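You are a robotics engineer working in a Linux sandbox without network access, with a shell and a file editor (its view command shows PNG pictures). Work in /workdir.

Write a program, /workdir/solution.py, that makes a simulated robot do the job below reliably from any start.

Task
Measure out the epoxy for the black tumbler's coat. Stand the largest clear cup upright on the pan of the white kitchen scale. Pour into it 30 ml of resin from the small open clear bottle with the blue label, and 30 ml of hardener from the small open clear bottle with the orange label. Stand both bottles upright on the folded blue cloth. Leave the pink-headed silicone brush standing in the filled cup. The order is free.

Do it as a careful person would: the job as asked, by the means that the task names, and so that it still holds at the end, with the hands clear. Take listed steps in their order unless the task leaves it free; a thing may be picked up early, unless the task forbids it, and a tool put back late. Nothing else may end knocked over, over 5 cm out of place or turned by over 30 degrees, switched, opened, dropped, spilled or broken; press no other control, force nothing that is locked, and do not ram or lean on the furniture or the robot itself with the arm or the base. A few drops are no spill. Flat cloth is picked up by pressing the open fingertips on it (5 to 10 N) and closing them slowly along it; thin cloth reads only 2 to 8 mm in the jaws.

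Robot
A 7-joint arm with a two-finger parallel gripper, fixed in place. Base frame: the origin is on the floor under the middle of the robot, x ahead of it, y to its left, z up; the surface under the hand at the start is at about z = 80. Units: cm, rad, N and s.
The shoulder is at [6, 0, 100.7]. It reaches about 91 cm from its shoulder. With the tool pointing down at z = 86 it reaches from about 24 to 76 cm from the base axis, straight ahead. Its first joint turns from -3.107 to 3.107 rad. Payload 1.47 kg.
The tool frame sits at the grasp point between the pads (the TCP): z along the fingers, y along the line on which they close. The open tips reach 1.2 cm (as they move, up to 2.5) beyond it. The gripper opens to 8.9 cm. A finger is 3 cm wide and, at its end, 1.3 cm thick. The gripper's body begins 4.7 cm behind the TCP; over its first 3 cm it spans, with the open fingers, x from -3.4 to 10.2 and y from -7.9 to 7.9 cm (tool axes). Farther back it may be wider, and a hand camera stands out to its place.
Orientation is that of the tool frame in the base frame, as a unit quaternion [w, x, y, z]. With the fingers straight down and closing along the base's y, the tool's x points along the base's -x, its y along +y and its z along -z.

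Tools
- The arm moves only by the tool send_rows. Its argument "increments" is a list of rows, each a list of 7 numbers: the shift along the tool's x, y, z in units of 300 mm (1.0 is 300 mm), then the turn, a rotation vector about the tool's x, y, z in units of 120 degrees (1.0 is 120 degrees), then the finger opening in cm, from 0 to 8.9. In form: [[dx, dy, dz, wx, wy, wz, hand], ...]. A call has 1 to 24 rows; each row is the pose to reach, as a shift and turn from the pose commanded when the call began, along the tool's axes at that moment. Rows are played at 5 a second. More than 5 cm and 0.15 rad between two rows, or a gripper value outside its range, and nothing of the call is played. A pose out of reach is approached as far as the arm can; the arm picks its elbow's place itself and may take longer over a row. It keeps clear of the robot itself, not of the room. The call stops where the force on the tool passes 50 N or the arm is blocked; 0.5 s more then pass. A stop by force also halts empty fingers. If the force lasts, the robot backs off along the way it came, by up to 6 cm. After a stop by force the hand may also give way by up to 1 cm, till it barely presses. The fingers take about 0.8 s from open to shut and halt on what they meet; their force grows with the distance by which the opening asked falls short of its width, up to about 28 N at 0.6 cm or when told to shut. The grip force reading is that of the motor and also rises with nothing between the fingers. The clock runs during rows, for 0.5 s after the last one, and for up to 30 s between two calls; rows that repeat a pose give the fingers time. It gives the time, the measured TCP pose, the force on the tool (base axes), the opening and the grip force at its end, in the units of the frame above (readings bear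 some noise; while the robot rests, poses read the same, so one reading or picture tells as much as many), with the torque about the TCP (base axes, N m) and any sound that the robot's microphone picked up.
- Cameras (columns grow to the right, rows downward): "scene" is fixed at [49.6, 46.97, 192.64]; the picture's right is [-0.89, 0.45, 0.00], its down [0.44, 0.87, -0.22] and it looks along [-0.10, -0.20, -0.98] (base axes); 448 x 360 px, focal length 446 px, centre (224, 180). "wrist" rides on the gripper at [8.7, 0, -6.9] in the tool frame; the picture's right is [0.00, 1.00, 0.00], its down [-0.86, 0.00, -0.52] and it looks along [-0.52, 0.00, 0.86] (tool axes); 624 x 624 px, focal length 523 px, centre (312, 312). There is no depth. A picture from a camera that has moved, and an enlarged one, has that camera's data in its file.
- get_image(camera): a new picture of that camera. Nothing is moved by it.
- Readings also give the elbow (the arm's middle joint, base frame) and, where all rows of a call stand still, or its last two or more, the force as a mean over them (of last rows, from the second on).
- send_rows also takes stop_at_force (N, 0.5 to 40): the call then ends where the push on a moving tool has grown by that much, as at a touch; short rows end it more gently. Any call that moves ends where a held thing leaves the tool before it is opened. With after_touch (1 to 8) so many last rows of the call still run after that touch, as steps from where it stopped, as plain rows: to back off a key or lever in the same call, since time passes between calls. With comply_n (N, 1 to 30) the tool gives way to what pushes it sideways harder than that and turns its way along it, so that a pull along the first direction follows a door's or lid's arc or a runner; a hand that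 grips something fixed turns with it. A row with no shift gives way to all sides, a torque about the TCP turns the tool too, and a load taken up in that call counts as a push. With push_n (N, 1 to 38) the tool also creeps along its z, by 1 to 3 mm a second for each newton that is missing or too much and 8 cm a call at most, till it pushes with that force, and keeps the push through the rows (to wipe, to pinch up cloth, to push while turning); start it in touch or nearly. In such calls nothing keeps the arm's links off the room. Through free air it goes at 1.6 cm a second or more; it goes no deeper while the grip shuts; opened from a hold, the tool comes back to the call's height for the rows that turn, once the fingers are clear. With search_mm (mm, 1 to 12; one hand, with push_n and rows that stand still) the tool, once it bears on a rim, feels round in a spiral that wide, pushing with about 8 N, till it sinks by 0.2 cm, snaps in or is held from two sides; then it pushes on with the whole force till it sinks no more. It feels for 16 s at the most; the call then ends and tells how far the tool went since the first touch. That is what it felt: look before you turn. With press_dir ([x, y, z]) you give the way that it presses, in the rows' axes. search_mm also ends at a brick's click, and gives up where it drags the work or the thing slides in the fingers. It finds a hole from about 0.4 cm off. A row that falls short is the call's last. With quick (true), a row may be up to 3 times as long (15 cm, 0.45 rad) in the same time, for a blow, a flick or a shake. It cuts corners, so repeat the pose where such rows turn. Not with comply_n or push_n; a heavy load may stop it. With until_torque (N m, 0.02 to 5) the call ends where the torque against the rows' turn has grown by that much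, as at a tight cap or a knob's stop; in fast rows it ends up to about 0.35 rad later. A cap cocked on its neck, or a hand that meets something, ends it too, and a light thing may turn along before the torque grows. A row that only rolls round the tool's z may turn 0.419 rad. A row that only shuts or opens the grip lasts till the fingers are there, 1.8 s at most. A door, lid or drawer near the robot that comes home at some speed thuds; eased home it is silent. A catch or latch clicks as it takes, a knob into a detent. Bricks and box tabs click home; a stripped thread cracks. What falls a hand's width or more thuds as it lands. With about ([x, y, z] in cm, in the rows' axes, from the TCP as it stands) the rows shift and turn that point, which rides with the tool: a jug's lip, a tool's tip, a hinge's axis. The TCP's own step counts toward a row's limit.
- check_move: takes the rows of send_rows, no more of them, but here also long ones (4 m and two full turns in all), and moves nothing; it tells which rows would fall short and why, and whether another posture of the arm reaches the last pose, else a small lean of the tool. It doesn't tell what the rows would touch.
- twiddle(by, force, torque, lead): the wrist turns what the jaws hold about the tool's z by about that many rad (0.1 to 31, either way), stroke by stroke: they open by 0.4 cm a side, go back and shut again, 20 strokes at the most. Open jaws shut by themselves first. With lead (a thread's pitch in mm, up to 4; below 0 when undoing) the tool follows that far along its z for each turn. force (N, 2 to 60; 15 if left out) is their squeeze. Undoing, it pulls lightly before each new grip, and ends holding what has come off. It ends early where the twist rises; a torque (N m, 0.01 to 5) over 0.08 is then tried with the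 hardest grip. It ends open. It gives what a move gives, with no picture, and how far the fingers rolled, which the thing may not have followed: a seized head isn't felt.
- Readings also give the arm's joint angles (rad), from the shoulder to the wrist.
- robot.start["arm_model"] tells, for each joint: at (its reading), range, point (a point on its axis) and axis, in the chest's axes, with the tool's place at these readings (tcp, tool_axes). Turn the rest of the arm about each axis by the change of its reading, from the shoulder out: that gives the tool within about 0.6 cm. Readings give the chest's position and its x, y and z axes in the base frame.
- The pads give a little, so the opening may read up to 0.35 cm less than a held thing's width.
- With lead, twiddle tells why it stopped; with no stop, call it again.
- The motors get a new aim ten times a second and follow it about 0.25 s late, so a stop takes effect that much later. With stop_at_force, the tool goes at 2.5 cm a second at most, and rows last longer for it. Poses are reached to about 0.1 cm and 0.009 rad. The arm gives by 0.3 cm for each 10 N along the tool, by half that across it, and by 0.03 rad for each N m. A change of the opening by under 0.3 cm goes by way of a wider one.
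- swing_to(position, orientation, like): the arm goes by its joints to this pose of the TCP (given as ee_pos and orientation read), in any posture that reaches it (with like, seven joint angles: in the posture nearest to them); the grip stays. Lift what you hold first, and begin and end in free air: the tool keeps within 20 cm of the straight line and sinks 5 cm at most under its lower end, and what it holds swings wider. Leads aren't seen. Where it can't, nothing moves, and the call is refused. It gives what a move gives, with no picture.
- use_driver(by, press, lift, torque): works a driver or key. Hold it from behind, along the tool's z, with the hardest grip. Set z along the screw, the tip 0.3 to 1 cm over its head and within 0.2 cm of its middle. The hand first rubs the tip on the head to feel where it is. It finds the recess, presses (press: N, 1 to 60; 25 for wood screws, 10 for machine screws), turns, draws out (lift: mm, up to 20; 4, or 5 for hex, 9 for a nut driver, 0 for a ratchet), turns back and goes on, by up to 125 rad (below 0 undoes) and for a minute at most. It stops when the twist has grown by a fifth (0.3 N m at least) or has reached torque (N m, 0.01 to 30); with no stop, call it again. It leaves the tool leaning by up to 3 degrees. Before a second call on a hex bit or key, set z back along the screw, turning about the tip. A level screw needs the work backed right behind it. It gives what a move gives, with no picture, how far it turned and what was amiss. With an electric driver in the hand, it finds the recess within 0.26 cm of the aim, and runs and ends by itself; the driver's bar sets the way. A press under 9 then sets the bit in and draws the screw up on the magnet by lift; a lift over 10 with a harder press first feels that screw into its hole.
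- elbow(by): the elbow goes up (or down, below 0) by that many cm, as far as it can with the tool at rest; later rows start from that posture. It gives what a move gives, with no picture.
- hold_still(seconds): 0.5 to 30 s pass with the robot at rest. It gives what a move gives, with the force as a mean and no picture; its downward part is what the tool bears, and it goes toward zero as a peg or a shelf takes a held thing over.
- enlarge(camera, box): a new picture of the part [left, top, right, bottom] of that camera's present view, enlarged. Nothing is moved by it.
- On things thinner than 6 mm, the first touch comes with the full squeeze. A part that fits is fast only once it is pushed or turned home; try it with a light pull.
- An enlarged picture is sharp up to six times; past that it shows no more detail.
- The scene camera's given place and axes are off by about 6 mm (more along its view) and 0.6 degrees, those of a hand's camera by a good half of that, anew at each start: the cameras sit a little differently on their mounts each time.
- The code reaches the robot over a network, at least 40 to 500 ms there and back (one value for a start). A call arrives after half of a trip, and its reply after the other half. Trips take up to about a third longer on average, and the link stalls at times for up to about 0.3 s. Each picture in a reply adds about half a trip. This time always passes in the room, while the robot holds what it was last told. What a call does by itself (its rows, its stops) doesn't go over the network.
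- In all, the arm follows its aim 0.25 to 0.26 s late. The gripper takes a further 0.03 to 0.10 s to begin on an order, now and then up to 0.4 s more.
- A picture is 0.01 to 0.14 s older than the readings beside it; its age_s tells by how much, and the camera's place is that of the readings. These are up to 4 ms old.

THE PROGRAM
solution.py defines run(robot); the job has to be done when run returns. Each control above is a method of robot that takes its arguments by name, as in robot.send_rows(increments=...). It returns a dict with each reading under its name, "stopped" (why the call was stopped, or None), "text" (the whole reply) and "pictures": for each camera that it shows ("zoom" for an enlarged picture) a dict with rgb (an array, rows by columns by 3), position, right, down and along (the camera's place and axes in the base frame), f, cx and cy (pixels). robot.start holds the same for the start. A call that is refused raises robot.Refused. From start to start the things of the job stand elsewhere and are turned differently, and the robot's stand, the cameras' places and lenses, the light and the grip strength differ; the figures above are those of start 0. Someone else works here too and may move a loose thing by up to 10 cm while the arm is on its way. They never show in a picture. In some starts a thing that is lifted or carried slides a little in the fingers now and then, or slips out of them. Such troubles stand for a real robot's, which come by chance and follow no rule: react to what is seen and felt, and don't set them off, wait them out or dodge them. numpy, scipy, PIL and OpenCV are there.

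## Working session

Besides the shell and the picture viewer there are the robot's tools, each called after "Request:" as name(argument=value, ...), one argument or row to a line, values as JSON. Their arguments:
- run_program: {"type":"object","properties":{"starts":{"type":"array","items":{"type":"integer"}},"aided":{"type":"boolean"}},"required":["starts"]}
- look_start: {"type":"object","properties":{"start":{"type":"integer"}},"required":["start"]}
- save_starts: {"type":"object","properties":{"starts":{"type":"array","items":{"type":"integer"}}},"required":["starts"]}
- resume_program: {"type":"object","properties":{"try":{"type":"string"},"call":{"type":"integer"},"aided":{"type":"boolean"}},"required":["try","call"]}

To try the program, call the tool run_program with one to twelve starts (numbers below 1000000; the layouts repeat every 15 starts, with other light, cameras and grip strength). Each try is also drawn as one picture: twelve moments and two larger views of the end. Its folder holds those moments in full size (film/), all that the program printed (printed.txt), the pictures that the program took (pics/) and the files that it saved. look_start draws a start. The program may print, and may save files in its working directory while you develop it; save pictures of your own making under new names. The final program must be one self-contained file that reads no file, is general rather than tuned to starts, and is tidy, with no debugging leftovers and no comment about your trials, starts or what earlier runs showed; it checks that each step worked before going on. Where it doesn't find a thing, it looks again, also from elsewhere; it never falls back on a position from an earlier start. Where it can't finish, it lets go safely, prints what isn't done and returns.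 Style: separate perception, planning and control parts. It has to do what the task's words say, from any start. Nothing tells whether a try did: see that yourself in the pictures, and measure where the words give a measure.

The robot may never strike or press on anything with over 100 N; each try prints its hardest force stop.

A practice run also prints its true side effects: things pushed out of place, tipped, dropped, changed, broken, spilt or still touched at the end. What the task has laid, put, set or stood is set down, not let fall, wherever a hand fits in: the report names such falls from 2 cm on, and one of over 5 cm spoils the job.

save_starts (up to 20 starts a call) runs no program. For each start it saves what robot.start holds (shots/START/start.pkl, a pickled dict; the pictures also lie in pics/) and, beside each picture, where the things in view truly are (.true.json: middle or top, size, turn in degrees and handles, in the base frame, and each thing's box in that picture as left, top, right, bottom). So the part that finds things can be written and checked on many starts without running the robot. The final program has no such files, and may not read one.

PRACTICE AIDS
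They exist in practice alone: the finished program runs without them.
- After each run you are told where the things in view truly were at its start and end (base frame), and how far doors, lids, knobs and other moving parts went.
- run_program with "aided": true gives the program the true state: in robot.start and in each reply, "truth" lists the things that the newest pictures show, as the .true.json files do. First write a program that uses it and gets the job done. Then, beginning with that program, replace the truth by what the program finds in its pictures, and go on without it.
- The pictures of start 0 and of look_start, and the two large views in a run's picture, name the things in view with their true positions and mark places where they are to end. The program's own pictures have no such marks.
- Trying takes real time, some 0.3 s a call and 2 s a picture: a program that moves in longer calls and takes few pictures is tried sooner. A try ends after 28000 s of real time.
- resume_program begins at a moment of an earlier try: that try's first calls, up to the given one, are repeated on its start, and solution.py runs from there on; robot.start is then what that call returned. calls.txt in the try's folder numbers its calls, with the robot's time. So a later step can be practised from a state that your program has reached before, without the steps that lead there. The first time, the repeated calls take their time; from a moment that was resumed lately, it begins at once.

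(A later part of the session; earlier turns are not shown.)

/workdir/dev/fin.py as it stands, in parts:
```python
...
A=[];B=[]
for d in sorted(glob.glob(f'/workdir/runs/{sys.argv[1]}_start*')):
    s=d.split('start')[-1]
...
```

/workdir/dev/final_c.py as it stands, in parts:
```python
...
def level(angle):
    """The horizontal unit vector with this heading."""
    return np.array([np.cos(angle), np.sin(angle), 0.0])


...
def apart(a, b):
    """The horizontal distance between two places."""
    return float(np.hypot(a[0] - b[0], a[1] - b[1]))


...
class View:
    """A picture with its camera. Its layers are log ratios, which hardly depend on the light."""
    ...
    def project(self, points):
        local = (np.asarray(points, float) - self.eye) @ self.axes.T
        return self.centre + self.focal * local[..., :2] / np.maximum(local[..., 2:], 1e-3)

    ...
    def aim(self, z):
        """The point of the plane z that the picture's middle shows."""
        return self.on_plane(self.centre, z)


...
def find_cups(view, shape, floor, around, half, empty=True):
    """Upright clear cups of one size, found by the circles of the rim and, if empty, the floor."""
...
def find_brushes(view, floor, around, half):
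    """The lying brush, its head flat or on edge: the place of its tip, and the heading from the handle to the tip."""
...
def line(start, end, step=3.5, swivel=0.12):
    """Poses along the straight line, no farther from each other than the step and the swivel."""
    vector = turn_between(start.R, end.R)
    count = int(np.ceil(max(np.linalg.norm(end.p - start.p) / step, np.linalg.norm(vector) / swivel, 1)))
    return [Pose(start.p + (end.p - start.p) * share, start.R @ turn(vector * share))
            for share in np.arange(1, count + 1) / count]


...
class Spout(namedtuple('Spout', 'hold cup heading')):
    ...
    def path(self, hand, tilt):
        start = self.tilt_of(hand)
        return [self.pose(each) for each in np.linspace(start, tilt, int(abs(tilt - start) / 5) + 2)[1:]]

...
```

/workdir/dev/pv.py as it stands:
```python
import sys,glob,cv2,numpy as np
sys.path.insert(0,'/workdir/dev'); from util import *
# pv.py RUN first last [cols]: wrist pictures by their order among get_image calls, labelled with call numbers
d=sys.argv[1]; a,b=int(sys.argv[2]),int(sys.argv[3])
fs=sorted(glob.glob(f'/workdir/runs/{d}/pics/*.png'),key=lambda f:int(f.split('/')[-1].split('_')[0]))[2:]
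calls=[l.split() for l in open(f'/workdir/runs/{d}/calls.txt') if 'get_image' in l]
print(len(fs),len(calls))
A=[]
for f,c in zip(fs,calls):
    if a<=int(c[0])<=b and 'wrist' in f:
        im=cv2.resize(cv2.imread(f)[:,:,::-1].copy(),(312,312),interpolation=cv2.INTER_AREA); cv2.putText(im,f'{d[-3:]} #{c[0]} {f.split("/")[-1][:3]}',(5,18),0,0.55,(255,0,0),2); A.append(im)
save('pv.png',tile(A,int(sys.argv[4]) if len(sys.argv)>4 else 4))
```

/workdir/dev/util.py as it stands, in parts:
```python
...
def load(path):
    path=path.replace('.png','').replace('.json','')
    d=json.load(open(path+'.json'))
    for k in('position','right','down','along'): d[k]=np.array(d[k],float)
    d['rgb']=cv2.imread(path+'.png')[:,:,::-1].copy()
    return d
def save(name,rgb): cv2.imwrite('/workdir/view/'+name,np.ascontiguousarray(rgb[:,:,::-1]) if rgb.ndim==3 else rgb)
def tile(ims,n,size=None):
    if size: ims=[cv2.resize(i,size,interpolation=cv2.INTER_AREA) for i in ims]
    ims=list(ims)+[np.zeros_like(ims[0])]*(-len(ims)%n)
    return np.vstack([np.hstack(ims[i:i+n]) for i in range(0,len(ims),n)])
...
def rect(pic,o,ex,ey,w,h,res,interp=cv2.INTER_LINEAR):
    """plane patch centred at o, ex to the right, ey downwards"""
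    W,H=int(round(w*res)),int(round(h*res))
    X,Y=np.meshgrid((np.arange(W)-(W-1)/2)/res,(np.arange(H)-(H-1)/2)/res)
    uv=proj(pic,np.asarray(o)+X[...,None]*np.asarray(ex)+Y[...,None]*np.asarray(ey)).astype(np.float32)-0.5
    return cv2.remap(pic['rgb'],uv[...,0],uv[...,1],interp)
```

```bash
cd /workdir && cat dev/src/2_reading.py
```

```text
# The display's type face: 22 rows of 16 dots, in a cell of 1.2 by 1.65 cm.
GLYPHS = {
    '0': '000007e01ff03ff83c7c3c3c783c783e783e781e781e781e781e783e783e783c3c3c3c7c3ff81ff00fe00000',
    '1': '000003e00fe01fe03fe039e021e001e001e001e001e001e001e001e001e001e001e001e03ffe3ffe3ffe0000',
    '2': '000007e01ff83ffc3e3c7c3e381e003e003c007c00f801f003e007c00f801f003e003c007ffe7ffe7ffe0000',
    '3': '000007e01ff83ffc7c7c783c383c003c003c01f803f003f003fc003c001e001e781e7c3e7ffc3ffc1ff00180',
    '4': '000000f800f801f803f803f807f80f780e781e783c7838787878707cffffffff7fff00780078007800380000',
    '5': '00003ffc3ffc3ffc3c003c003c003c003ff03ffc3ffc7c3e001e001e001e001e781e7c3e3ffc1ff80ff00000',
    '6': '000003e00ff81ffc3e3c3c1c3c00780078407bf87ffc7f7c7c3e781e781e781e3c1e3c3e1ffc1ffc07f00080',
    '7': '00007ffe7ffe7ffe003e003c0038007800f000f001e001e003c003c007c0078007800f800f800f000f000000',
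    '8': '000007f01ffc3ffc3c3e3c1e3c1e3c1e3e3c1ffc0ff81ffc3e3e3c1e781f781f7c1f7c1e3e7e1ffc0ff80000',
    '9': '00000fe01ff03ff87c7c783c783e781e781e783e7c3e3ffe3ffe0fde001e001c183c7c7c3ff81ff00fe00000',
    'g': '0f8e1ffe3ffe3c3e7c1e781e781e781e781e781e781e7c1e3e3e3ffe1fde031e001e181e3c3e3ffc1ff803e0',
}
DOT, GLYPH_PITCH, TEXT_RESOLUTION, TEXT_HALF = 0.075, 1.22, 20, np.array([2.8, 1.1])


def without_shading(patch):
    return patch - cv2.GaussianBlur(patch, (0, 0), 0.25 * TEXT_RESOLUTION)


@lru_cache(maxsize=None)
def text_template(grams):
    """The display's text for this weight, dark on light, with its shading removed."""
    digits = str(grams)
    size = 0.927 if len(digits) > 2 else 1.0
    left = -(len(digits) + 0.62) * GLYPH_PITCH / 2
    cells = [(digit, left + k * GLYPH_PITCH, -0.24) for k, digit in enumerate(digits)]
    cells.append(('g', left + (len(digits) + 0.5) * GLYPH_PITCH, 0.18))
    x, y = flat_grid(np.zeros(3), TEXT_HALF, TEXT_RESOLUTION)[..., :2].astype(np.float32).transpose(2, 0, 1)
    ink = np.zeros_like(x)
    for glyph, across, down in cells:
        dots = np.unpackbits(np.frombuffer(bytes.fromhex(GLYPHS[glyph]), np.uint8)).reshape(22, 16)
        ink += cv2.remap(dots.astype(np.float32), (x / size - across) / DOT + 7.5,
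                         (-y / size - down) / DOT + 10.5, cv2.INTER_LINEAR)
    return without_shading(-cv2.GaussianBlur(ink, (0, 0), 0.9))


def display_text(view, scale):
    """The weight whose text is most like the display's, that likeness, and its lead over similar texts."""
    grid = flat_grid(display_of(scale), TEXT_HALF + 0.8, TEXT_RESOLUTION, scale.heading)
    patch = without_shading(cv2.GaussianBlur(view.sample(view.grey, grid, 0), (0, 0), 0.6))
    limit = np.percentile(np.abs(patch), 96)
    patch = np.clip(patch, -limit, limit)
    matches = [cv2.minMaxLoc(cv2.matchTemplate(patch, text_template(grams), cv2.TM_CCOEFF_NORMED))[1::2]
               for grams in range(200)]
    best, *rivals = sorted(range(200), key=lambda grams: -matches[grams][0])[:12]
    likeness, (column, row) = matches[best]
    template = text_template(best)
    text = patch[row:row + template.shape[0], column:column + template.shape[1]]
    gain = max(np.sum(text * template) / np.sum(template ** 2), 1e-6)
    differences = [template - text_template(rival) for rival in rivals]
    lead = min(1 + 2 * np.sum((text / gain - template) * each) / np.sum(each ** 2) for each in differences)
    return best, likeness, lead


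def read_display(view, scale):
    """The grams that the scale shows, or None where the text is not clear enough."""
    grams, likeness, lead = display_text(view, scale)
    return grams if likeness > 0.75 and lead > 0.35 else None


def slant_of(ring):
    """The pitch of a held bottle whose axis runs through the TCP and this middle of its neck ring."""
    return np.arctan2(-ring[2], ring[0])


def fit_ring(eye, rays):
    """Centre and pitch of the neck ring whose outline the rays graze, and the share of them that do."""
    def misses(x, pitch):
        axis = np.array([np.cos(pitch), 0, -np.sin(pitch)])
        offsets = [eye - edge for edge in x[:3] + np.outer(RING_EDGES, axis)]
        outer, bottom, top = (np.linalg.norm(offset - rays * (offset @ axis / (rays @ axis))[:, None], axis=1)
                              for offset in offsets)
        return np.maximum(outer - RING_OUTER, LIP_RADIUS - np.maximum(bottom, top))
    middle = rays.mean(0)
    guess = eye + middle * RING_OUTER / np.percentile(np.linalg.norm(rays - middle, axis=1), 75)
    rough = least_squares(lambda x: misses(x, slant_of(x)), guess, loss='soft_l1', f_scale=0.03).x
    fit = least_squares(lambda x: misses(x, x[3]) - x[4], [*rough, slant_of(rough), 0], loss='cauchy', f_scale=0.02)
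    return fit.x[:3], fit.x[3], np.mean(np.abs(fit.fun) < 0.025)


def held_bottle(view, colour, hand):
    """How a bottle sits in the hand, or None. Its neck ring is a cone, so the ring's hole shifts as it tilts."""
    layer = cv2.GaussianBlur(view.colours[colour], (0, 0), 1.2)
    strongest = cv2.dilate(cv2.GaussianBlur(layer, (0, 0), 2), np.ones((21, 21)))
    mask = layer > np.maximum(0.45 * strongest, 0.2)
    _, labels, stats, _ = cv2.connectedComponentsWithStats(mask.astype(np.uint8))
    for k in np.nonzero(stats[1:, cv2.CC_STAT_AREA] > 3500)[0] + 1:
        outlines = cv2.findContours((labels == k).astype(np.uint8), cv2.RETR_LIST, cv2.CHAIN_APPROX_NONE)[0]
        pixels = np.vstack(outlines)[::4, 0]
        pixels = pixels[np.all((pixels > 1) & (pixels < np.array(labels.shape[::-1]) - 2), 1)]
        if len(pixels) > 120:
            rays = np.column_stack([(pixels - view.centre) / view.focal, np.ones(len(pixels))]) @ view.axes
            centre, pitch, share = fit_ring((view.eye - hand.p) @ hand.R, rays @ hand.R)
            if share > 0.7 and 0 < centre[0] < 7 and abs(centre[1]) < 0.9 and abs(pitch - slant_of(centre)) < deg(11):
                return Hold(centre * [1, 0, 1], pitch)
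    return None


def held_head(view, hand, breadth):
    """The rear end of a held brush's head in the tool frame, judged by the breadth that it shows, or None."""
    count, labels, stats, _ = cv2.connectedComponentsWithStats((view.colours['pink'] > 0.3).astype(np.uint8))
    if count < 2 or stats[1:, cv2.CC_STAT_AREA].max() < 600 * breadth:
        return None
    mask = labels == 1 + stats[1:, cv2.CC_STAT_AREA].argmax()
    rear = np.nonzero(mask.sum(1) > min(15, mask.sum(1).max() / 2))[0].max()
    width = mask[max(0, rear - 70):rear + 1].sum(1).max()
    pixel = np.array([np.nonzero(mask[rear])[0].mean(), rear])
    ray = np.append((pixel - view.centre) / view.focal, 1) @ view.axes
    head = (view.eye + ray * view.focal * breadth / width - hand.p) @ hand.R
    return head if abs(head[1]) < 2 and np.linalg.norm(head) < 14 else None


def shows_pink(view, place, radius):
    """Whether a piece of the brush's head is seen within a level circle."""
    spots = flat_grid(place, radius, 10)
    inside = np.linalg.norm(spots - place, axis=2) < radius
    return np.sum(inside & (view.sample(view.colours['pink'], spots, 0) > 0.15)) > 60


class World:
    """Where the things were last seen, and where first."""

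    def __init__(self):
        self.things, self.first = {}, {}
        self.lost = set()
        self.small_cups = []
        self.cup_may_lie = False
        self.mount = np.zeros(6)
        self.scene_mount = np.zeros(6)

    def lies_on(self, name, place, margin=0.0):
        """Whether a place is on the scale or the cloth, at least the margin inside its outline."""
        if name not in self.things:
            return False
        middle, heading = self.things[name][:2]
        size = (CLOTH_SIDE, CLOTH_SIDE)
        if name == 'scale':
            middle, size = middle - SCALE_OFFSET * level(heading), SCALE_SIZE
        return bool(within(place, middle, heading, np.array(size) - 2 * margin))

    def floor_at(self, place):
        return PAN_Z if self.lies_on('scale', place) else CLOTH_Z if self.lies_on('cloth', place) else TABLE_Z

    def on_any_floor(self, find):
        """What a finder shows on the table, the pan and the cloth."""
        return [one for floor in (TABLE_Z, PAN_Z, CLOTH_Z) for one in find(floor) if self.floor_at(one.place) == floor]

    def sightings(self, view, name):
        around = view.aim(TABLE_Z + 6)
        half = min(35.0, 0.9 * np.linalg.norm(around - view.eye))
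        if name == 'scale':
            return find_scales(view, around, half)
        if name == 'cloth':
            return find_cloths(view, around, half + 5)
        if name == 'brush':
            return self.on_any_floor(lambda floor: find_brushes(view, floor, around, half))
        if name in LABELS:
            return self.on_any_floor(lambda floor: find_bottles(view, LABELS[name], floor, around, half))
        found = self.on_any_floor(lambda floor: find_cups(view, LARGE_CUP, floor, around, half, floor != PAN_Z))
        if not found and self.cup_may_lie:
            found = find_lying_cups(view, at_height(around, TABLE_Z), min(half, 18))
            for base in self.things.keys() & {'scale', 'cloth'}:
                found += find_lying_cups(view, self.things[base].place, 5)
        return found

    def believes(self, name, sighting):
        """A sighting far from a thing's last place counts only if it is the better one or the thing is lost."""
        known = self.things.get(name)
        return (known is None or name in self.lost or apart(sighting.place, known.place) < 15
                or sighting.score > known.score)

    def update(self, view, names):
        """Look for these things in a view; gives the names of those that it shows whole."""
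        seen = set()
        for name in names:
            believed = [one for one in self.sightings(view, name) if self.believes(name, one)]
            best = max(believed, key=lambda one: one.score, default=None)
            if best is None:
                continue
            if name != 'cloth' or best.score > 0.8:
                seen.add(name)
            if name in seen or name in self.lost:
                self.things[name] = best
                self.first.setdefault(name, best)
            if name == 'cup':
                self.cup_may_lie = best.tilt > 0
        self.lost -= seen
        return seen

    def align_scene(self, view):
        """Shift the fixed camera so that it shows the cloth where the hand's camera does."""
        cloth = self.things['cloth']
        for seen in find_cloths(view, cloth.place, 22):
            if seen.score > 0.88 and apart(seen.place, cloth.place) < 3.5:
                self.scene_mount[:3] = view.axes @ (cloth.place - seen.place)

    def note_small_cups(self, view):
        for cup in find_cups(view, SMALL_CUP, TABLE_Z, view.aim(TABLE_Z + 6), 30):
            others = [self.things[name].place for name in ('cup', *LABELS) if name in self.things]
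            if cup.score > 0.6 and all(apart(cup.place, other) > 5 for other in others):
                self.small_cups = [old for old in self.small_cups if apart(old, cup.place) > 4] + [cup.place]

    def free_spots(self, but):
        """The places on the table where the cup and the bottles first stood, if no thing but this one is near them."""
        others = [thing.place for name, thing in self.things.items() if name != but]
        return [thing.place for name, thing in self.first.items()
                if name in ('cup', *LABELS) and all(apart(thing.place, other) > 9 for other in others)]

    def obstacles(self, but):
        """Upright cylinders (place, radius, top) round the tall things other than the named one."""
        found = [(place, SMALL_CUP.rim, TABLE_Z + SMALL_CUP.height) for place in self.small_cups]
        for name, (place, *_) in self.things.items():
            if name == 'cup' and name != but:
                found.append((place, LARGE_CUP.rim, place[2] + LARGE_CUP.height))
            elif name in LABELS and name != but:
                found.append((place, BOTTLE_RADIUS, place[2] + SHOULDER_HEIGHT))
                found.append((place, RING_OUTER, place[2] + BOTTLE_HEIGHT))
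        return found
```

```bash
cd /workdir && cat > dev/land.py <<'E'
import sys,glob,numpy as np,importlib.util
sys.path.insert(0,'/workdir/dev'); from util import load
sp=importlib.util.spec_from_file_location('s','/workdir/dev/final_c.py'); S=importlib.util.module_from_spec(sp); sp.loader.exec_module(S)
from multiprocessing import Pool
def one(r):
    fs=sorted(glob.glob(f'/workdir/runs/{r}/pics/*_wrist.png'),key=lambda f:int(f.split('/')[-1].split('_')[0]))
    out=[];b0=None;last=None
    for f in fs:
        v=S.View(load(f))
        if v.eye[2]<110: continue
        a=v.aim(86)
        for b in S.find_brushes(v,80,a,min(35,0.9*np.linalg.norm(a-v.eye))):
            m=b.place-7.75*S.level(b.heading)
            if b0 is None: b0=b; m0=m
            if last is None or S.apart(m,last)>2:
                d=m-m0; out.append(f"{f.split('/')[-1][:3]}: in={d@S.level(b0.heading):.0f} left={d@S.level(b0.heading+np.pi/2):.0f} turn={(np.degrees(b.heading-b0.heading)+180)%360-180:.0f} r={S.apart(m,S.SHOULDER):.0f}"); last=m
    return r+' '+' | '.join(out)
if __name__=='__main__':
    with Pool(4) as p:
        for l in p.map(one,sys.argv[1:]): print(l)
E
nproc; time python3 dev/land.py 038_start200 038_start205 039_start309 040_start313 040_start418 041_start200 043_start12 043_start205 044_start200 046_start505 046_start511 056_start610 013_start40 019_start40 024_start67 034_start96
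```

```text
2
038_start200 000: in=0 left=0 turn=0 r=55 | 008: in=1 left=3 turn=-15 r=53 | 011: in=0 left=0 turn=-2 r=55 | 290: in=10 left=1 turn=11 r=61 | 322: in=12 left=2 turn=8 r=62
038_start205 000: in=0 left=0 turn=0 r=55 | 298: in=6 left=1 turn=-5 r=59 | 332: in=10 left=0 turn=-5 r=63
039_start309 007: in=0 left=0 turn=0 r=62
040_start313 000: in=0 left=0 turn=0 r=55 | 007: in=1 left=3 turn=-16 r=53 | 010: in=0 left=0 turn=-2 r=55 | 285: in=4 left=-4 turn=-4 r=60
040_start418 000: in=0 left=0 turn=0 r=54
041_start200 000: in=0 left=0 turn=0 r=55
043_start12 010: in=0 left=0 turn=0 r=47 | 118: in=3 left=-6 turn=-4 r=54 | 175: in=12 left=-3 turn=32 r=59 | 213: in=15 left=-5 turn=-112 r=62
043_start205 000: in=0 left=0 turn=0 r=55 | 112: in=16 left=-3 turn=24 r=69 | 142: in=4 left=-2 turn=-17 r=60 | 175: in=14 left=8 turn=34 r=62 | 210: in=11 left=3 turn=-104 r=62
044_start200 000: in=0 left=0 turn=0 r=55 | 008: in=1 left=2 turn=-14 r=53 | 011: in=0 left=0 turn=-1 r=55 | 115: in=5 left=-1 turn=3 r=59 | 148: in=13 left=2 turn=-7 r=62 | 182: in=16 left=1 turn=-91 r=66 | 215: in=7 left=4 turn=7 r=57
046_start505 000: in=0 left=0 turn=0 r=54 | 299: in=4 left=-1 turn=0 r=58
046_start511 000: in=0 left=0 turn=0 r=59 | 297: in=22 left=4 turn=-156 r=73
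056_start610 000: in=0 left=0 turn=0 r=55 | 293: in=8 left=-4 turn=33 r=63
013_start40 
019_start40 007: in=0 left=0 turn=0 r=55
024_start67 000: in=0 left=0 turn=0 r=55
034_start96 000: in=0 left=0 turn=0 r=55 | 363: in=18 left=9 turn=23 r=62
real	1m23.903s
user	2m21.120s
sys	0m6.625s
```

View /workdir/start0/pics/000_scene.png

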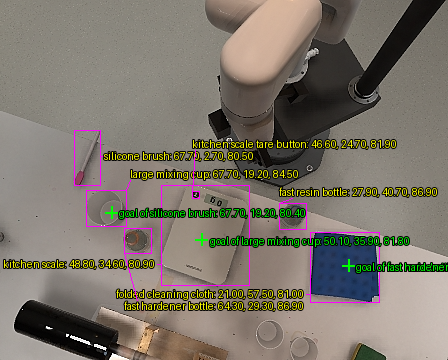

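```bash
cd /workdir && ls shots | head -30; python3 - <<'E'
import json,glob,numpy as np
for s in range(15):
    T={}
    for f in glob.glob(f'shots/{s}/pics/*.true.json'):
        t=json.load(open(f)); t=t.get('things',t) if isinstance(t,dict) else t
        for x in t: T[x['name']]=x
    if s==0:
        for k,x in T.items(): print(k,{a:b for a,b in x.items() if a not in('name','box')})
    b=T.get('silicone brush')
    if not b: print(s,'no brush'); continue
    h=np.radians(b['yaw']+90); a=np.array([np.cos(h),np.sin(h)]); l=np.array([-a[1],a[0]]); m=np.array(b['centre'][:2])
    o=[]
    for n in ('large mixing cup','fast resin bottle','fast hardener bottle','kitchen scale pan','folded cleaning cloth'):
        if n in T:
            d=np.array(T[n].get('centre',T[n].get('top'))[:2])-m; o.append(f'{n.split()[1][:5]} ({d@a:.0f},{d@l:.0f})')
    d=np.array([6,0])-m
    print(s,f'h={np.degrees(h):.0f} shoulder ({d@a:.0f},{d@l:.0f})',*o)
E
```

```text
0
1
10
11
12
13
14
2
3
4
5
6
7
8
9
large mixing cup {'centre': [67.7, 19.2, 84.5], 'size': [8.4, 8.2, 9.0], 'yaw': -126.0, 'tilt': 0, 'foot_top_z': [80.0, 89.0]}
kitchen scale pan {'top': [50.1, 35.9, 81.8], 'size': [14.6, 14.0], 'yaw': -45.0}
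fast resin bottle {'centre': [27.9, 40.7, 86.9], 'size': [5.2, 5.2, 13.8], 'yaw': -146.0, 'tilt': 0, 'foot_top_z': [80.0, 93.8]}
folded cleaning cloth {'centre': [21.0, 57.5, 81.0], 'size': [16.1, 16.8, 2.0], 'yaw': -122.0, 'tilt': 0, 'foot_top_z': [79.9, 82.1]}
fast hardener bottle {'centre': [64.3, 29.3, 86.9], 'size': [5.2, 5.2, 13.8], 'yaw': -47.0, 'tilt': 0, 'foot_top_z': [80.0, 93.8]}
silicone brush {'centre': [67.7, 2.7, 80.5], 'size': [1.9, 1.1, 15.5], 'yaw': -45.0, 'tilt': 90, 'foot_top_z': [79.8, 81.2]}
big cup {'top': [67.7, 19.2, 80.4], 'size': [4.7, 4.7], 'yaw': -126.0}
kitchen scale tare button {'centre': [46.6, 24.7, 81.9], 'handles': [[46.6, 24.7, 82.1]], 'moves': 'slides', 'axis': [0.0, 0.0, -1.0], 'now': -0.0, 'shut_open': [0.0, 0.2]}
kitchen scale {'centre': [48.8, 34.6, 80.9], 'size': [17.0, 22.0, 1.8], 'yaw': -45.0, 'tilt': 0, 'foot_top_z': [80.0, 81.8]}
0 h=45 shoulder (-46,42) mixin (12,12) resin (-1,55) harde (16,21) scale (11,36) clean (6,72)
1 h=45 shoulder (-41,42) mixin (17,8) resin (1,51) harde (4,15) scale (11,36) clean (8,73)
2 h=45 shoulder (-41,42) mixin (5,11) resin (15,54) harde (3,21) scale (11,36) clean (6,73)
3 h=45 shoulder (-45,37) mixin (6,19) resin (15,50) harde (1,7) scale (11,36) clean (5,69)
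4 h=45 shoulder (-45,37) mixin (19,-4) resin (6,53) harde (10,18) scale (11,36) clean (7,72)
5 h=45 shoulder (-35,42) mixin (9,-10) resin (7,54) harde (5,13) scale (11,36) clean (6,72)
6 h=45 shoulder (-35,42) mixin (14,15) resin (1,56) harde (16,0) scale (11,36) clean (4,73)
7 h=45 shoulder (-41,37) mixin (13,14) resin (1,56) harde (13,-1) scale (11,36) clean (8,71)
8 h=45 shoulder (-45,37) mixin (16,-0) resin (18,51) harde (-1,21) scale (11,36) clean (7,68)
9 h=45 shoulder (-46,42) mixin (19,12) resin (8,50) harde (14,21) scale (11,36) clean (3,73)
10 h=45 shoulder (-41,37) mixin (17,11) resin (13,51) harde (1,11) scale (11,36) clean (7,68)
11 h=45 shoulder (-45,37) mixin (18,20) resin (-2,55) harde (5,13) scale (11,36) clean (10,71)
12 h=45 shoulder (-35,32) mixin (11,19) resin (3,52) harde (3,7) scale (11,36) clean (6,71)
13 h=45 shoulder (-35,42) mixin (18,21) resin (18,53) harde (-1,13) scale (11,36) clean (6,70)
14 h=45 shoulder (-41,32) mixin (16,11) resin (6,51) harde (3,13) scale (11,36) clean (7,72)
```

```bash
cd /workdir && grep -c "cup is not where" runs/0{38,39,40,46,56}_*/printed.txt | grep -v ":0"; cat runs/056_start608/printed.txt; awk '{printf "%s:%s ", $1, substr($4,1,4)}' runs/056_start608/calls.txt | fold -w 200; echo; python3 dev/pv.py 056_start608 20 75 6; cp view/pv.png view/pv1.png;  python3 dev/pv.py 056_start610 255 330 6; cp view/pv.png view/pv2.png
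```

```text
runs/046_start500/printed.txt:1
runs/046_start505/printed.txt:2
runs/046_start507/printed.txt:1
runs/056_start608/printed.txt:1
runs/056_start610/printed.txt:1
Setback: the cup is not where it was
Poured: 31 g of resin, 30 g of hardener
Done.
1:swin 2:get_ 3:swin 4:get_ 5:swin 6:get_ 7:swin 8:get_ 9:swin 10:elbo 11:get_ 12:send 13:elbo 14:get_ 15:swin 16:elbo 17:get_ 18:send 19:get_ 20:swin 21:elbo 22:get_ 23:swin 24:elbo 25:get_ 26:swin 2
7:get_ 28:swin 29:elbo 30:get_ 31:swin 32:elbo 33:get_ 34:elbo 35:chec 36:elbo 37:send 38:get_ 39:send 40:send 41:get_ 42:send 43:get_ 44:send 45:send 46:send 47:send 48:chec 49:send 50:send 51:get_ 5
2:chec 53:send 54:send 55:send 56:send 57:send 58:send 59:send 60:swin 61:elbo 62:send 63:get_ 64:swin 65:get_ 66:swin 67:elbo 68:get_ 69:swin 70:get_ 71:chec 72:send 73:get_ 74:send 75:send 76:get_ 7
7:send 78:send 79:get_ 80:send 81:send 82:send 83:get_ 84:send 85:chec 86:send 87:chec 88:send 89:send 90:get_ 91:send 92:send 93:send 94:get_ 95:send 96:chec 97:send 98:get_ 99:hold 100:get_ 101:send
 102:chec 103:send 104:get_ 105:hold 106:get_ 107:chec 108:send 109:get_ 110:hold 111:get_ 112:chec 113:send 114:get_ 115:hold 116:get_ 117:chec 118:send 119:get_ 120:hold 121:get_ 122:send 123:get_ 1
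24:send 125:chec 126:send 127:get_ 128:send 129:send 130:send 131:send 132:send 133:send 134:swin 135:send 136:get_ 137:swin 138:get_ 139:swin 140:elbo 141:get_ 142:swin 143:elbo 144:get_ 145:chec 146
:send 147:elbo 148:get_ 149:send 150:get_ 151:send 152:send 153:get_ 154:send 155:send 156:get_ 157:send 158:send 159:chec 160:send 161:send 162:get_ 163:send 164:send 165:send 166:get_ 167:send 168:c
hec 169:send 170:get_ 171:hold 172:get_ 173:chec 174:send 175:get_ 176:hold 177:get_ 178:chec 179:send 180:get_ 181:hold 182:get_ 183:chec 184:send 185:get_ 186:hold 187:get_ 188:chec 189:send 190:get
_ 191:hold 192:get_ 193:send 194:get_ 195:send 196:chec 197:send 198:get_ 199:send 200:send 201:send 202:send 203:send 204:send 205:swin 206:send 207:get_ 208:swin 209:elbo 210:get_ 211:swin 212:get_ 
213:chec 214:send 215:elbo 216:get_ 217:send 218:send 219:get_ 220:send 221:get_ 222:send 223:send 224:send 225:get_ 226:send 227:send 228:elbo 229:chec 230:elbo 231:send 232:elbo 233:get_ 234:hold 23
5:send 236:elbo 237:send 238:elbo 239:send 240:send 241:send 242:send 243:send 244:swin 245:send 246:get_ 247:swin 248:elbo 249:get_ 250:get_ 251:swin 252:get_ 253:chec 254:send 255:elbo 256:get_ 257:
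send 258:send 259:get_ 260:send 261:send 262:get_ 263:send 264:send 265:send 266:send 267:get_ 268:send 269:send 270:elbo 271:chec 272:elbo 273:send 274:elbo 275:get_ 276:send 277:send 278:get_ 279:se
nd 280:send 281:send 282:send 283:send 284:swin 285:elbo 286:send 287:get_ 288:swin 289:elbo 290:get_ 291:swin 292:get_ 293:swin 294:get_ 295:swin 296:get_ 
84 84
102 102
```

View /workdir/view/pv1.png

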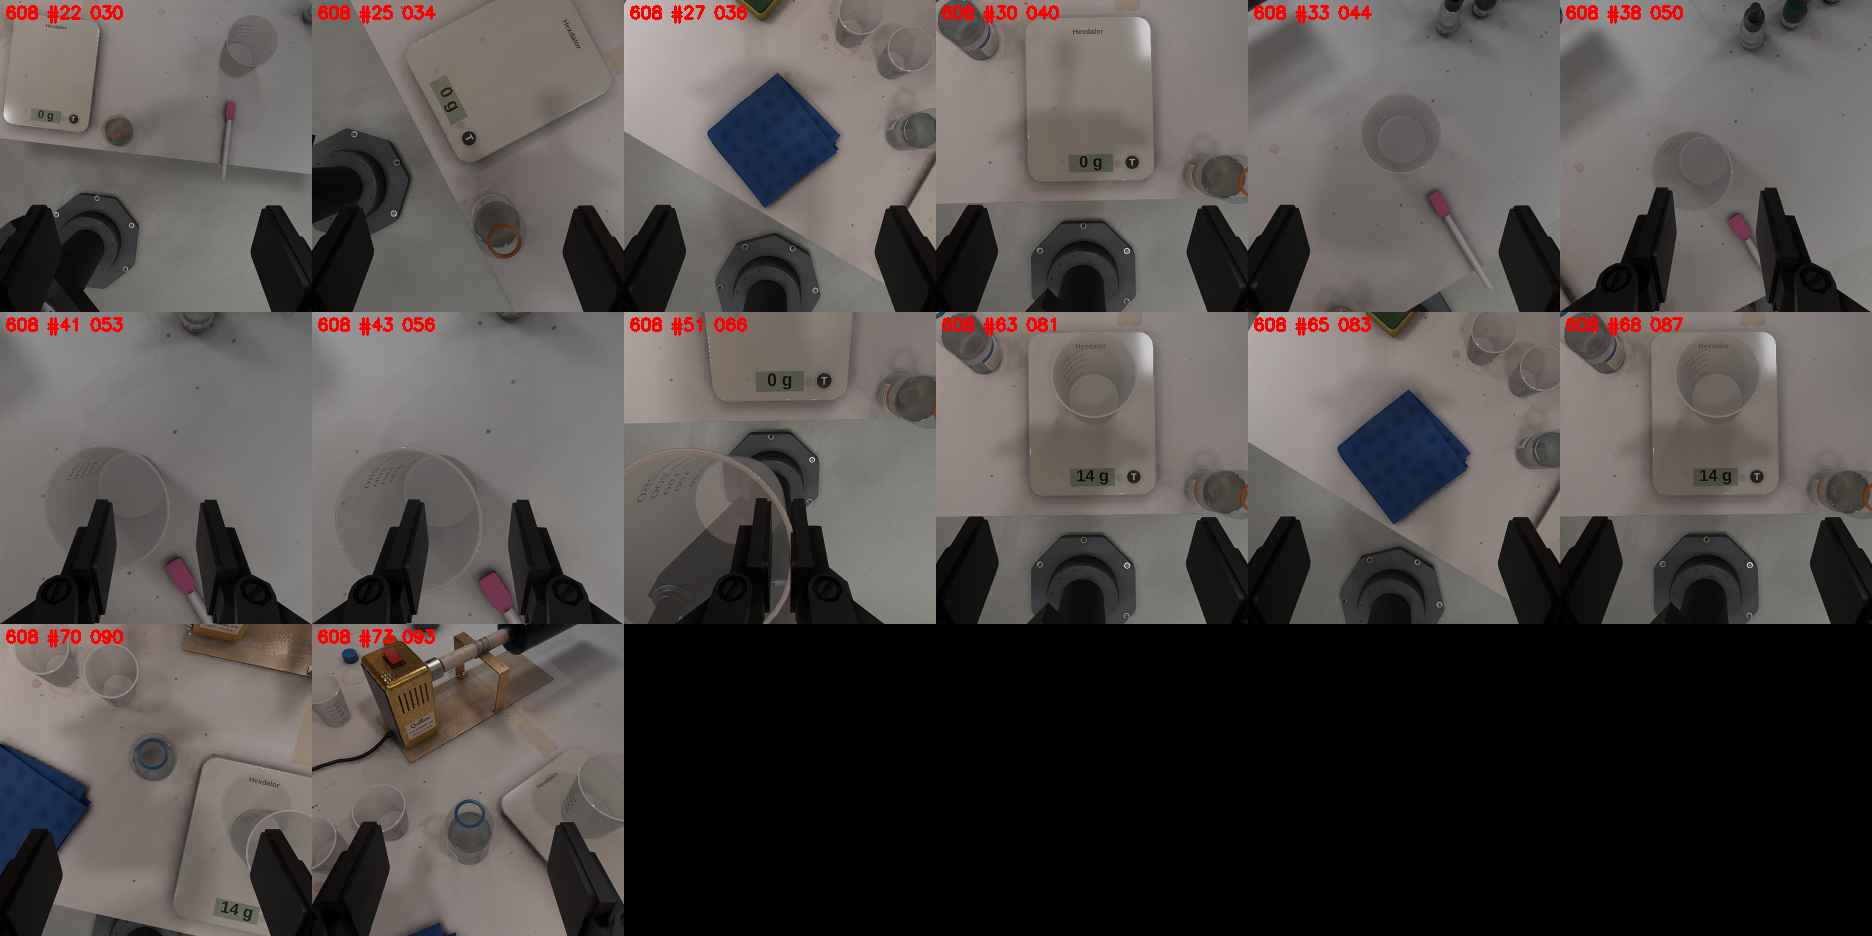

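View /workdir/view/pv2.png

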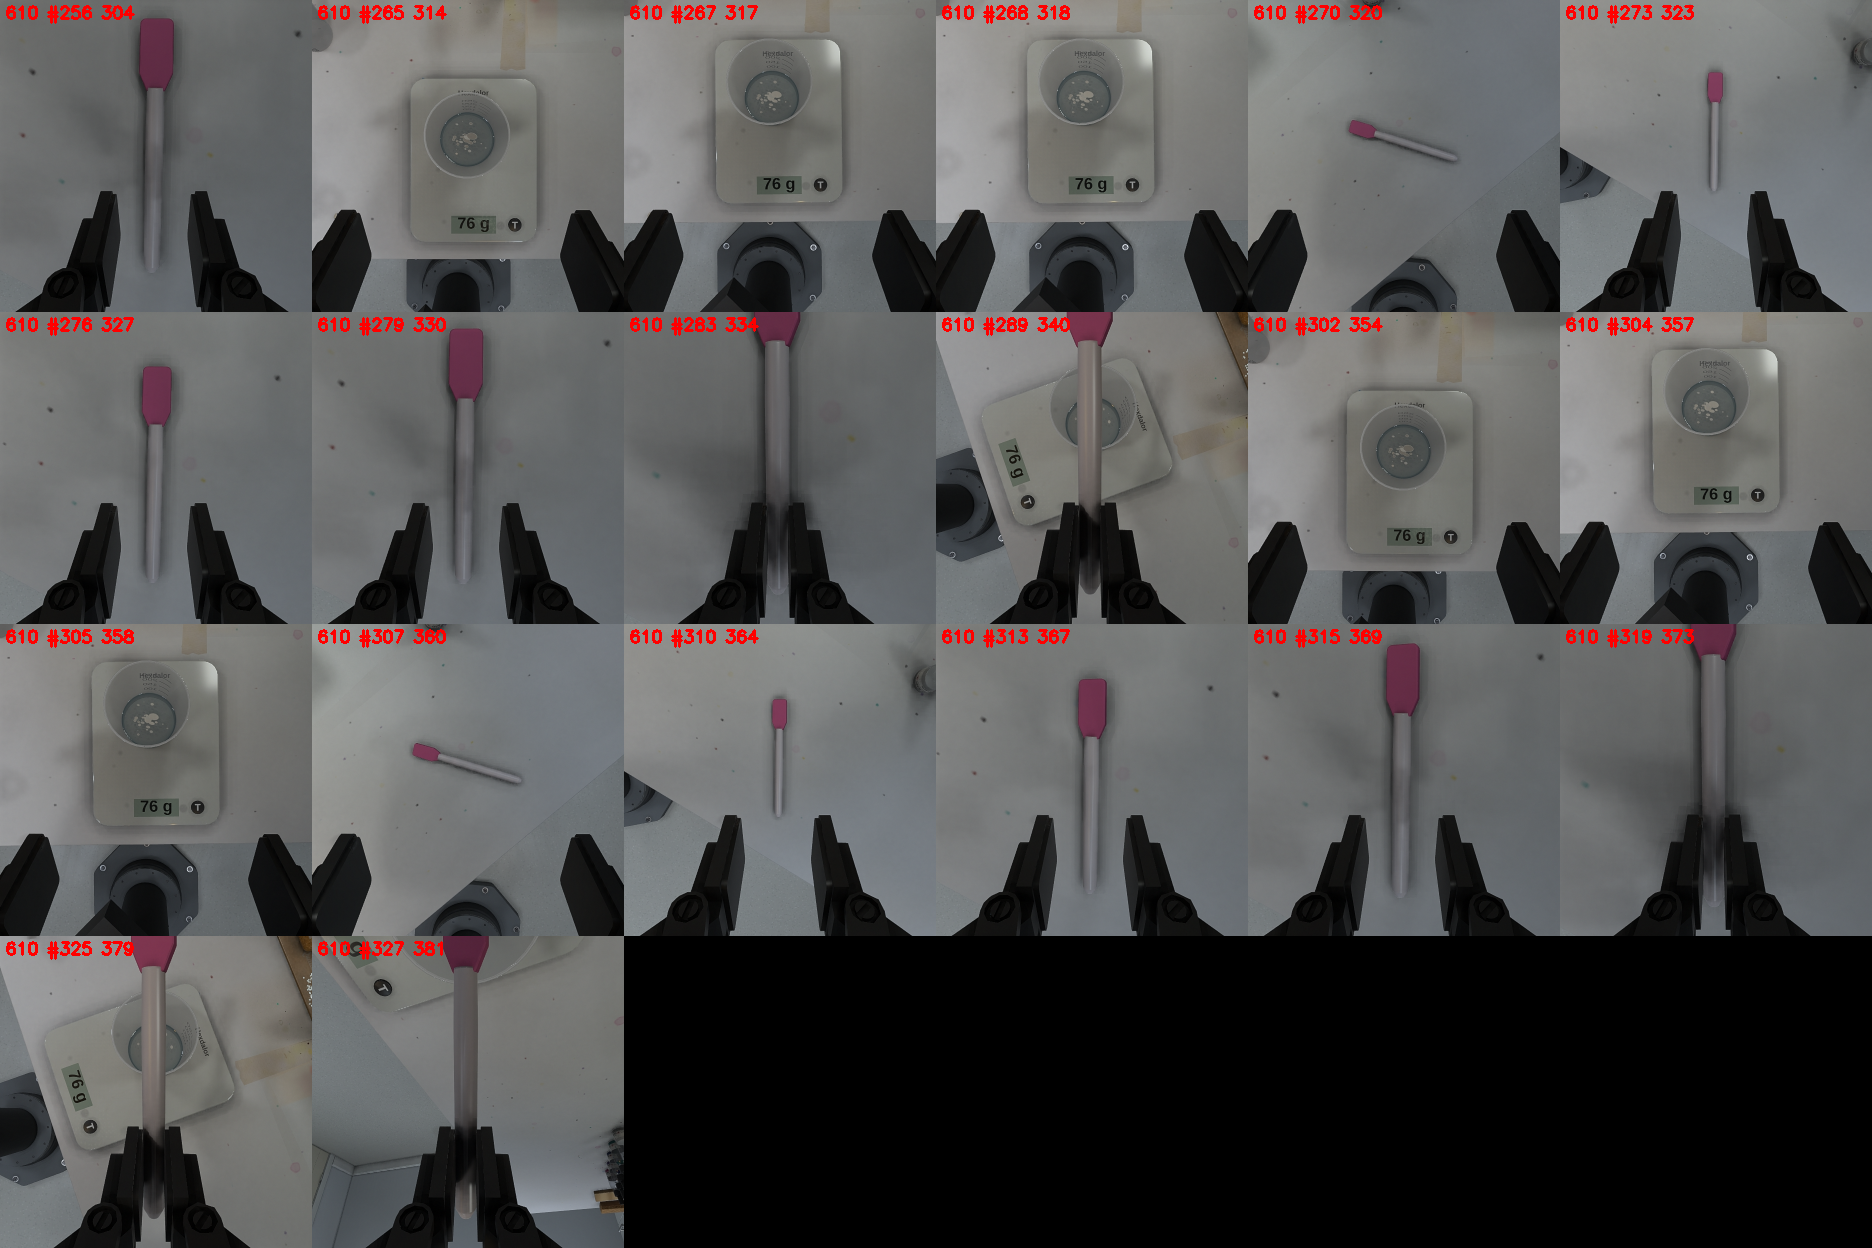

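```bash
cd /workdir && cat > dev/cupchk.py <<'E'
import sys,glob,numpy as np,importlib.util,cv2
sys.path.insert(0,'/workdir/dev'); from util import *
sp=importlib.util.spec_from_file_location('s','/workdir/dev/final_c.py'); S=importlib.util.module_from_spec(sp); sp.loader.exec_module(S)
A=[]
for r in sorted(glob.glob(f'/workdir/runs/{sys.argv[1]}_start*')):
    fs=sorted(glob.glob(r+'/pics/*_wrist.png'),key=lambda f:int(f.split('/')[-1].split('_')[0]))
    for f in fs[-32:]:
        pic=load(f); v=S.View(pic)
        if v.eye[2]<112 or (v.colours['pink'][:120,260:360]>0.3).sum()<2500: continue
        tops=[]
        cs=S.circle_share
        def spy(view,c,rad):
            x=cs(view,c,rad); tops.append((round(x,2),round(rad,2),np.round(v.project(c)))); return x
        S.circle_share=spy
        a=v.aim(86); found=S.find_cups(v,S.LARGE_CUP,81.8,a,min(35,0.9*np.linalg.norm(a-v.eye)),False); S.circle_share=cs
        print(r[-3:],f[-13:-10],len(found),tops[:2])
        im=cv2.resize(pic['rgb'],(312,312),interpolation=cv2.INTER_AREA); cv2.putText(im,f'{r[-3:]} {len(found)}',(5,18),0,0.55,(255,0,0),2); A.append(im)
save('pv.png',tile(A,5))
E
python3 dev/cupchk.py 056
```

```text
600 271 1 [(0.19, np.float64(4.13), array([161., 369.])), (0.61, np.float64(4.22), array([308., 301.]))]
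600 273 1 [(0.81, np.float64(4.2), array([307., 112.])), (0.14, np.float64(4.02), array([192., 261.]))]
601 269 1 [(0.89, np.float64(4.28), array([313., 304.])), (0.22, np.float64(4.28), array([167., 381.]))]
601 271 1 [(0.97, np.float64(4.32), array([315., 135.])), (0.14, np.float64(4.23), array([214., 278.]))]
602 272 1 [(0.25, np.float64(4.0), array([171., 363.])), (0.72, np.float64(4.21), array([314., 300.]))]
602 274 1 [(0.83, np.float64(4.22), array([319., 117.])), (0.25, np.float64(4.06), array([246., 294.]))]
604 273 1 [(0.69, np.float64(4.25), array([324., 310.])), (0.36, np.float64(4.22), array([173., 368.]))]
604 275 1 [(0.94, np.float64(4.29), array([327., 128.])), (0.19, np.float64(4.16), array([214., 270.]))]
607 264 1 [(0.86, np.float64(4.19), array([309., 310.])), (0.22, np.float64(4.21), array([372., 300.]))]
607 267 1 [(0.94, np.float64(4.21), array([306., 134.])), (0.39, np.float64(4.18), array([389., 170.]))]
608 271 0 [(0.25, np.float64(4.08), array([165., 358.])), (0.28, np.float64(4.06), array([378., 296.]))]
608 316 1 [(0.33, np.float64(4.09), array([161., 360.])), (0.61, np.float64(4.13), array([309., 302.]))]
608 319 1 [(0.97, np.float64(4.14), array([315., 140.])), (0.33, np.float64(4.08), array([383., 127.]))]
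609 283 1 [(0.31, np.float64(4.19), array([158., 371.])), (0.61, np.float64(4.2), array([306., 299.]))]
609 286 1 [(0.86, np.float64(4.17), array([310., 120.])), (0.19, np.float64(3.96), array([191., 263.]))]
610 340 0 [(0.25, np.float64(4.17), array([385., 286.])), (0.33, np.float64(4.16), array([202., 326.]))]
610 379 0 [(0.31, np.float64(4.08), array([385., 292.])), (0.42, np.float64(4.02), array([201., 322.]))]
611 265 1 [(0.61, np.float64(4.17), array([308., 301.])), (0.31, np.float64(4.02), array([159., 358.]))]
611 267 1 [(0.83, np.float64(4.16), array([307., 120.])), (0.25, np.float64(4.03), array([198., 252.]))]
```

View /workdir/view/pv.png

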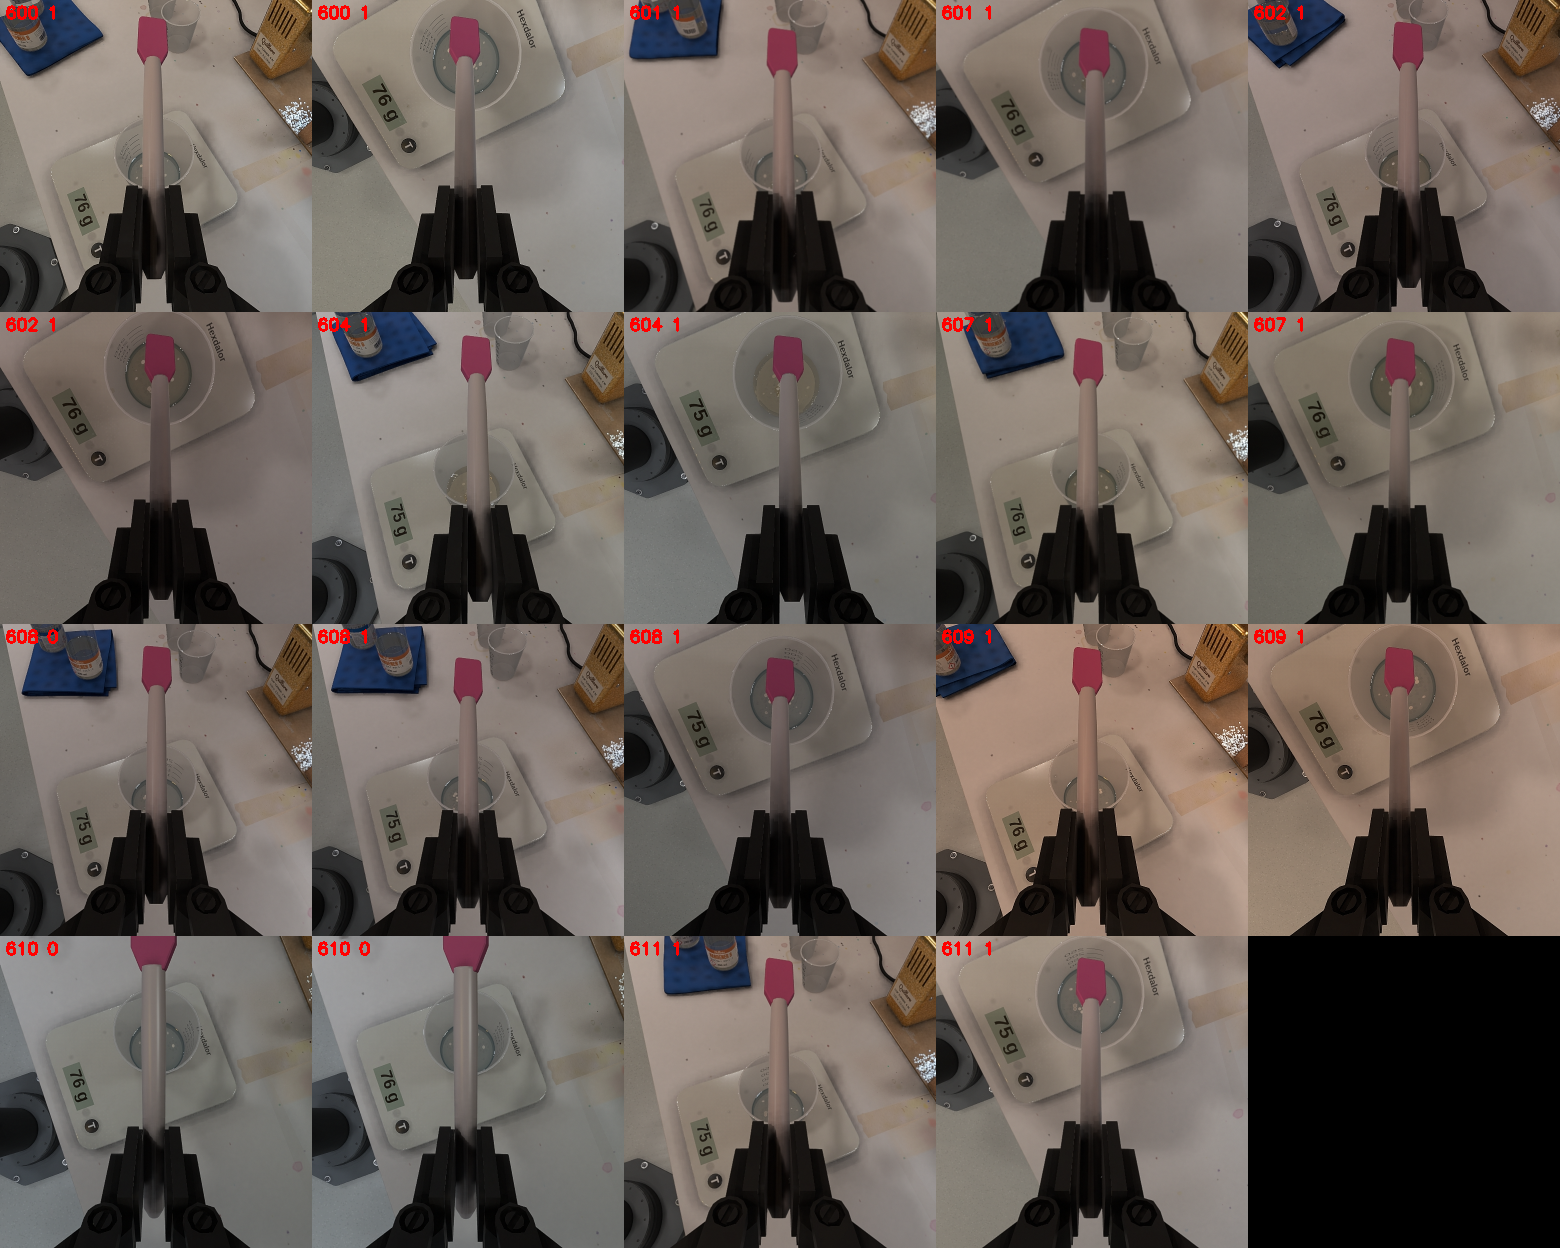

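```bash
cd /workdir && python3 - <<'E'
import sys,glob,json,numpy as np,cv2
sys.path.insert(0,'dev'); from util import *
A=[]
for r in ('056_start608','056_start606','056_start607'):
    pic=load(f'runs/{r}/pics/000_scene.png'); s=int(r[-3:])%15
    T={}
    for f in glob.glob(f'shots/{s}/pics/*.true.json'):
        t=json.load(open(f)); t=t.get('things',t) if isinstance(t,dict) else t
        for x in t: T[x['name']]=x
    m=np.array([*T['silicone brush']['centre'][:2],80]); a=np.array([1,1,0])/2**.5; l=np.array([-1,1,0])/2**.5
    for z in (80,90):
        im=rect(pic,m+20*a+15*l+[0,0,z-80],-l,a,90,70,6)
        for k in range(-10,56,10):
            y=int(210-(k-20)*6); cv2.line(im,(0,y),(540,y),(255,255,0),1); cv2.putText(im,str(k),(2,y-2),0,0.4,(255,0,0),1)
        for k in range(-30,61,10):
            x=int(270-(k-15)*6); cv2.line(im,(x,0),(x,420),(255,255,0),1); cv2.putText(im,str(k),(x+2,12),0,0.4,(255,0,0),1)
        A.append(im)
save('a.png',tile(A,2))
E
```

```text
(no output)
```

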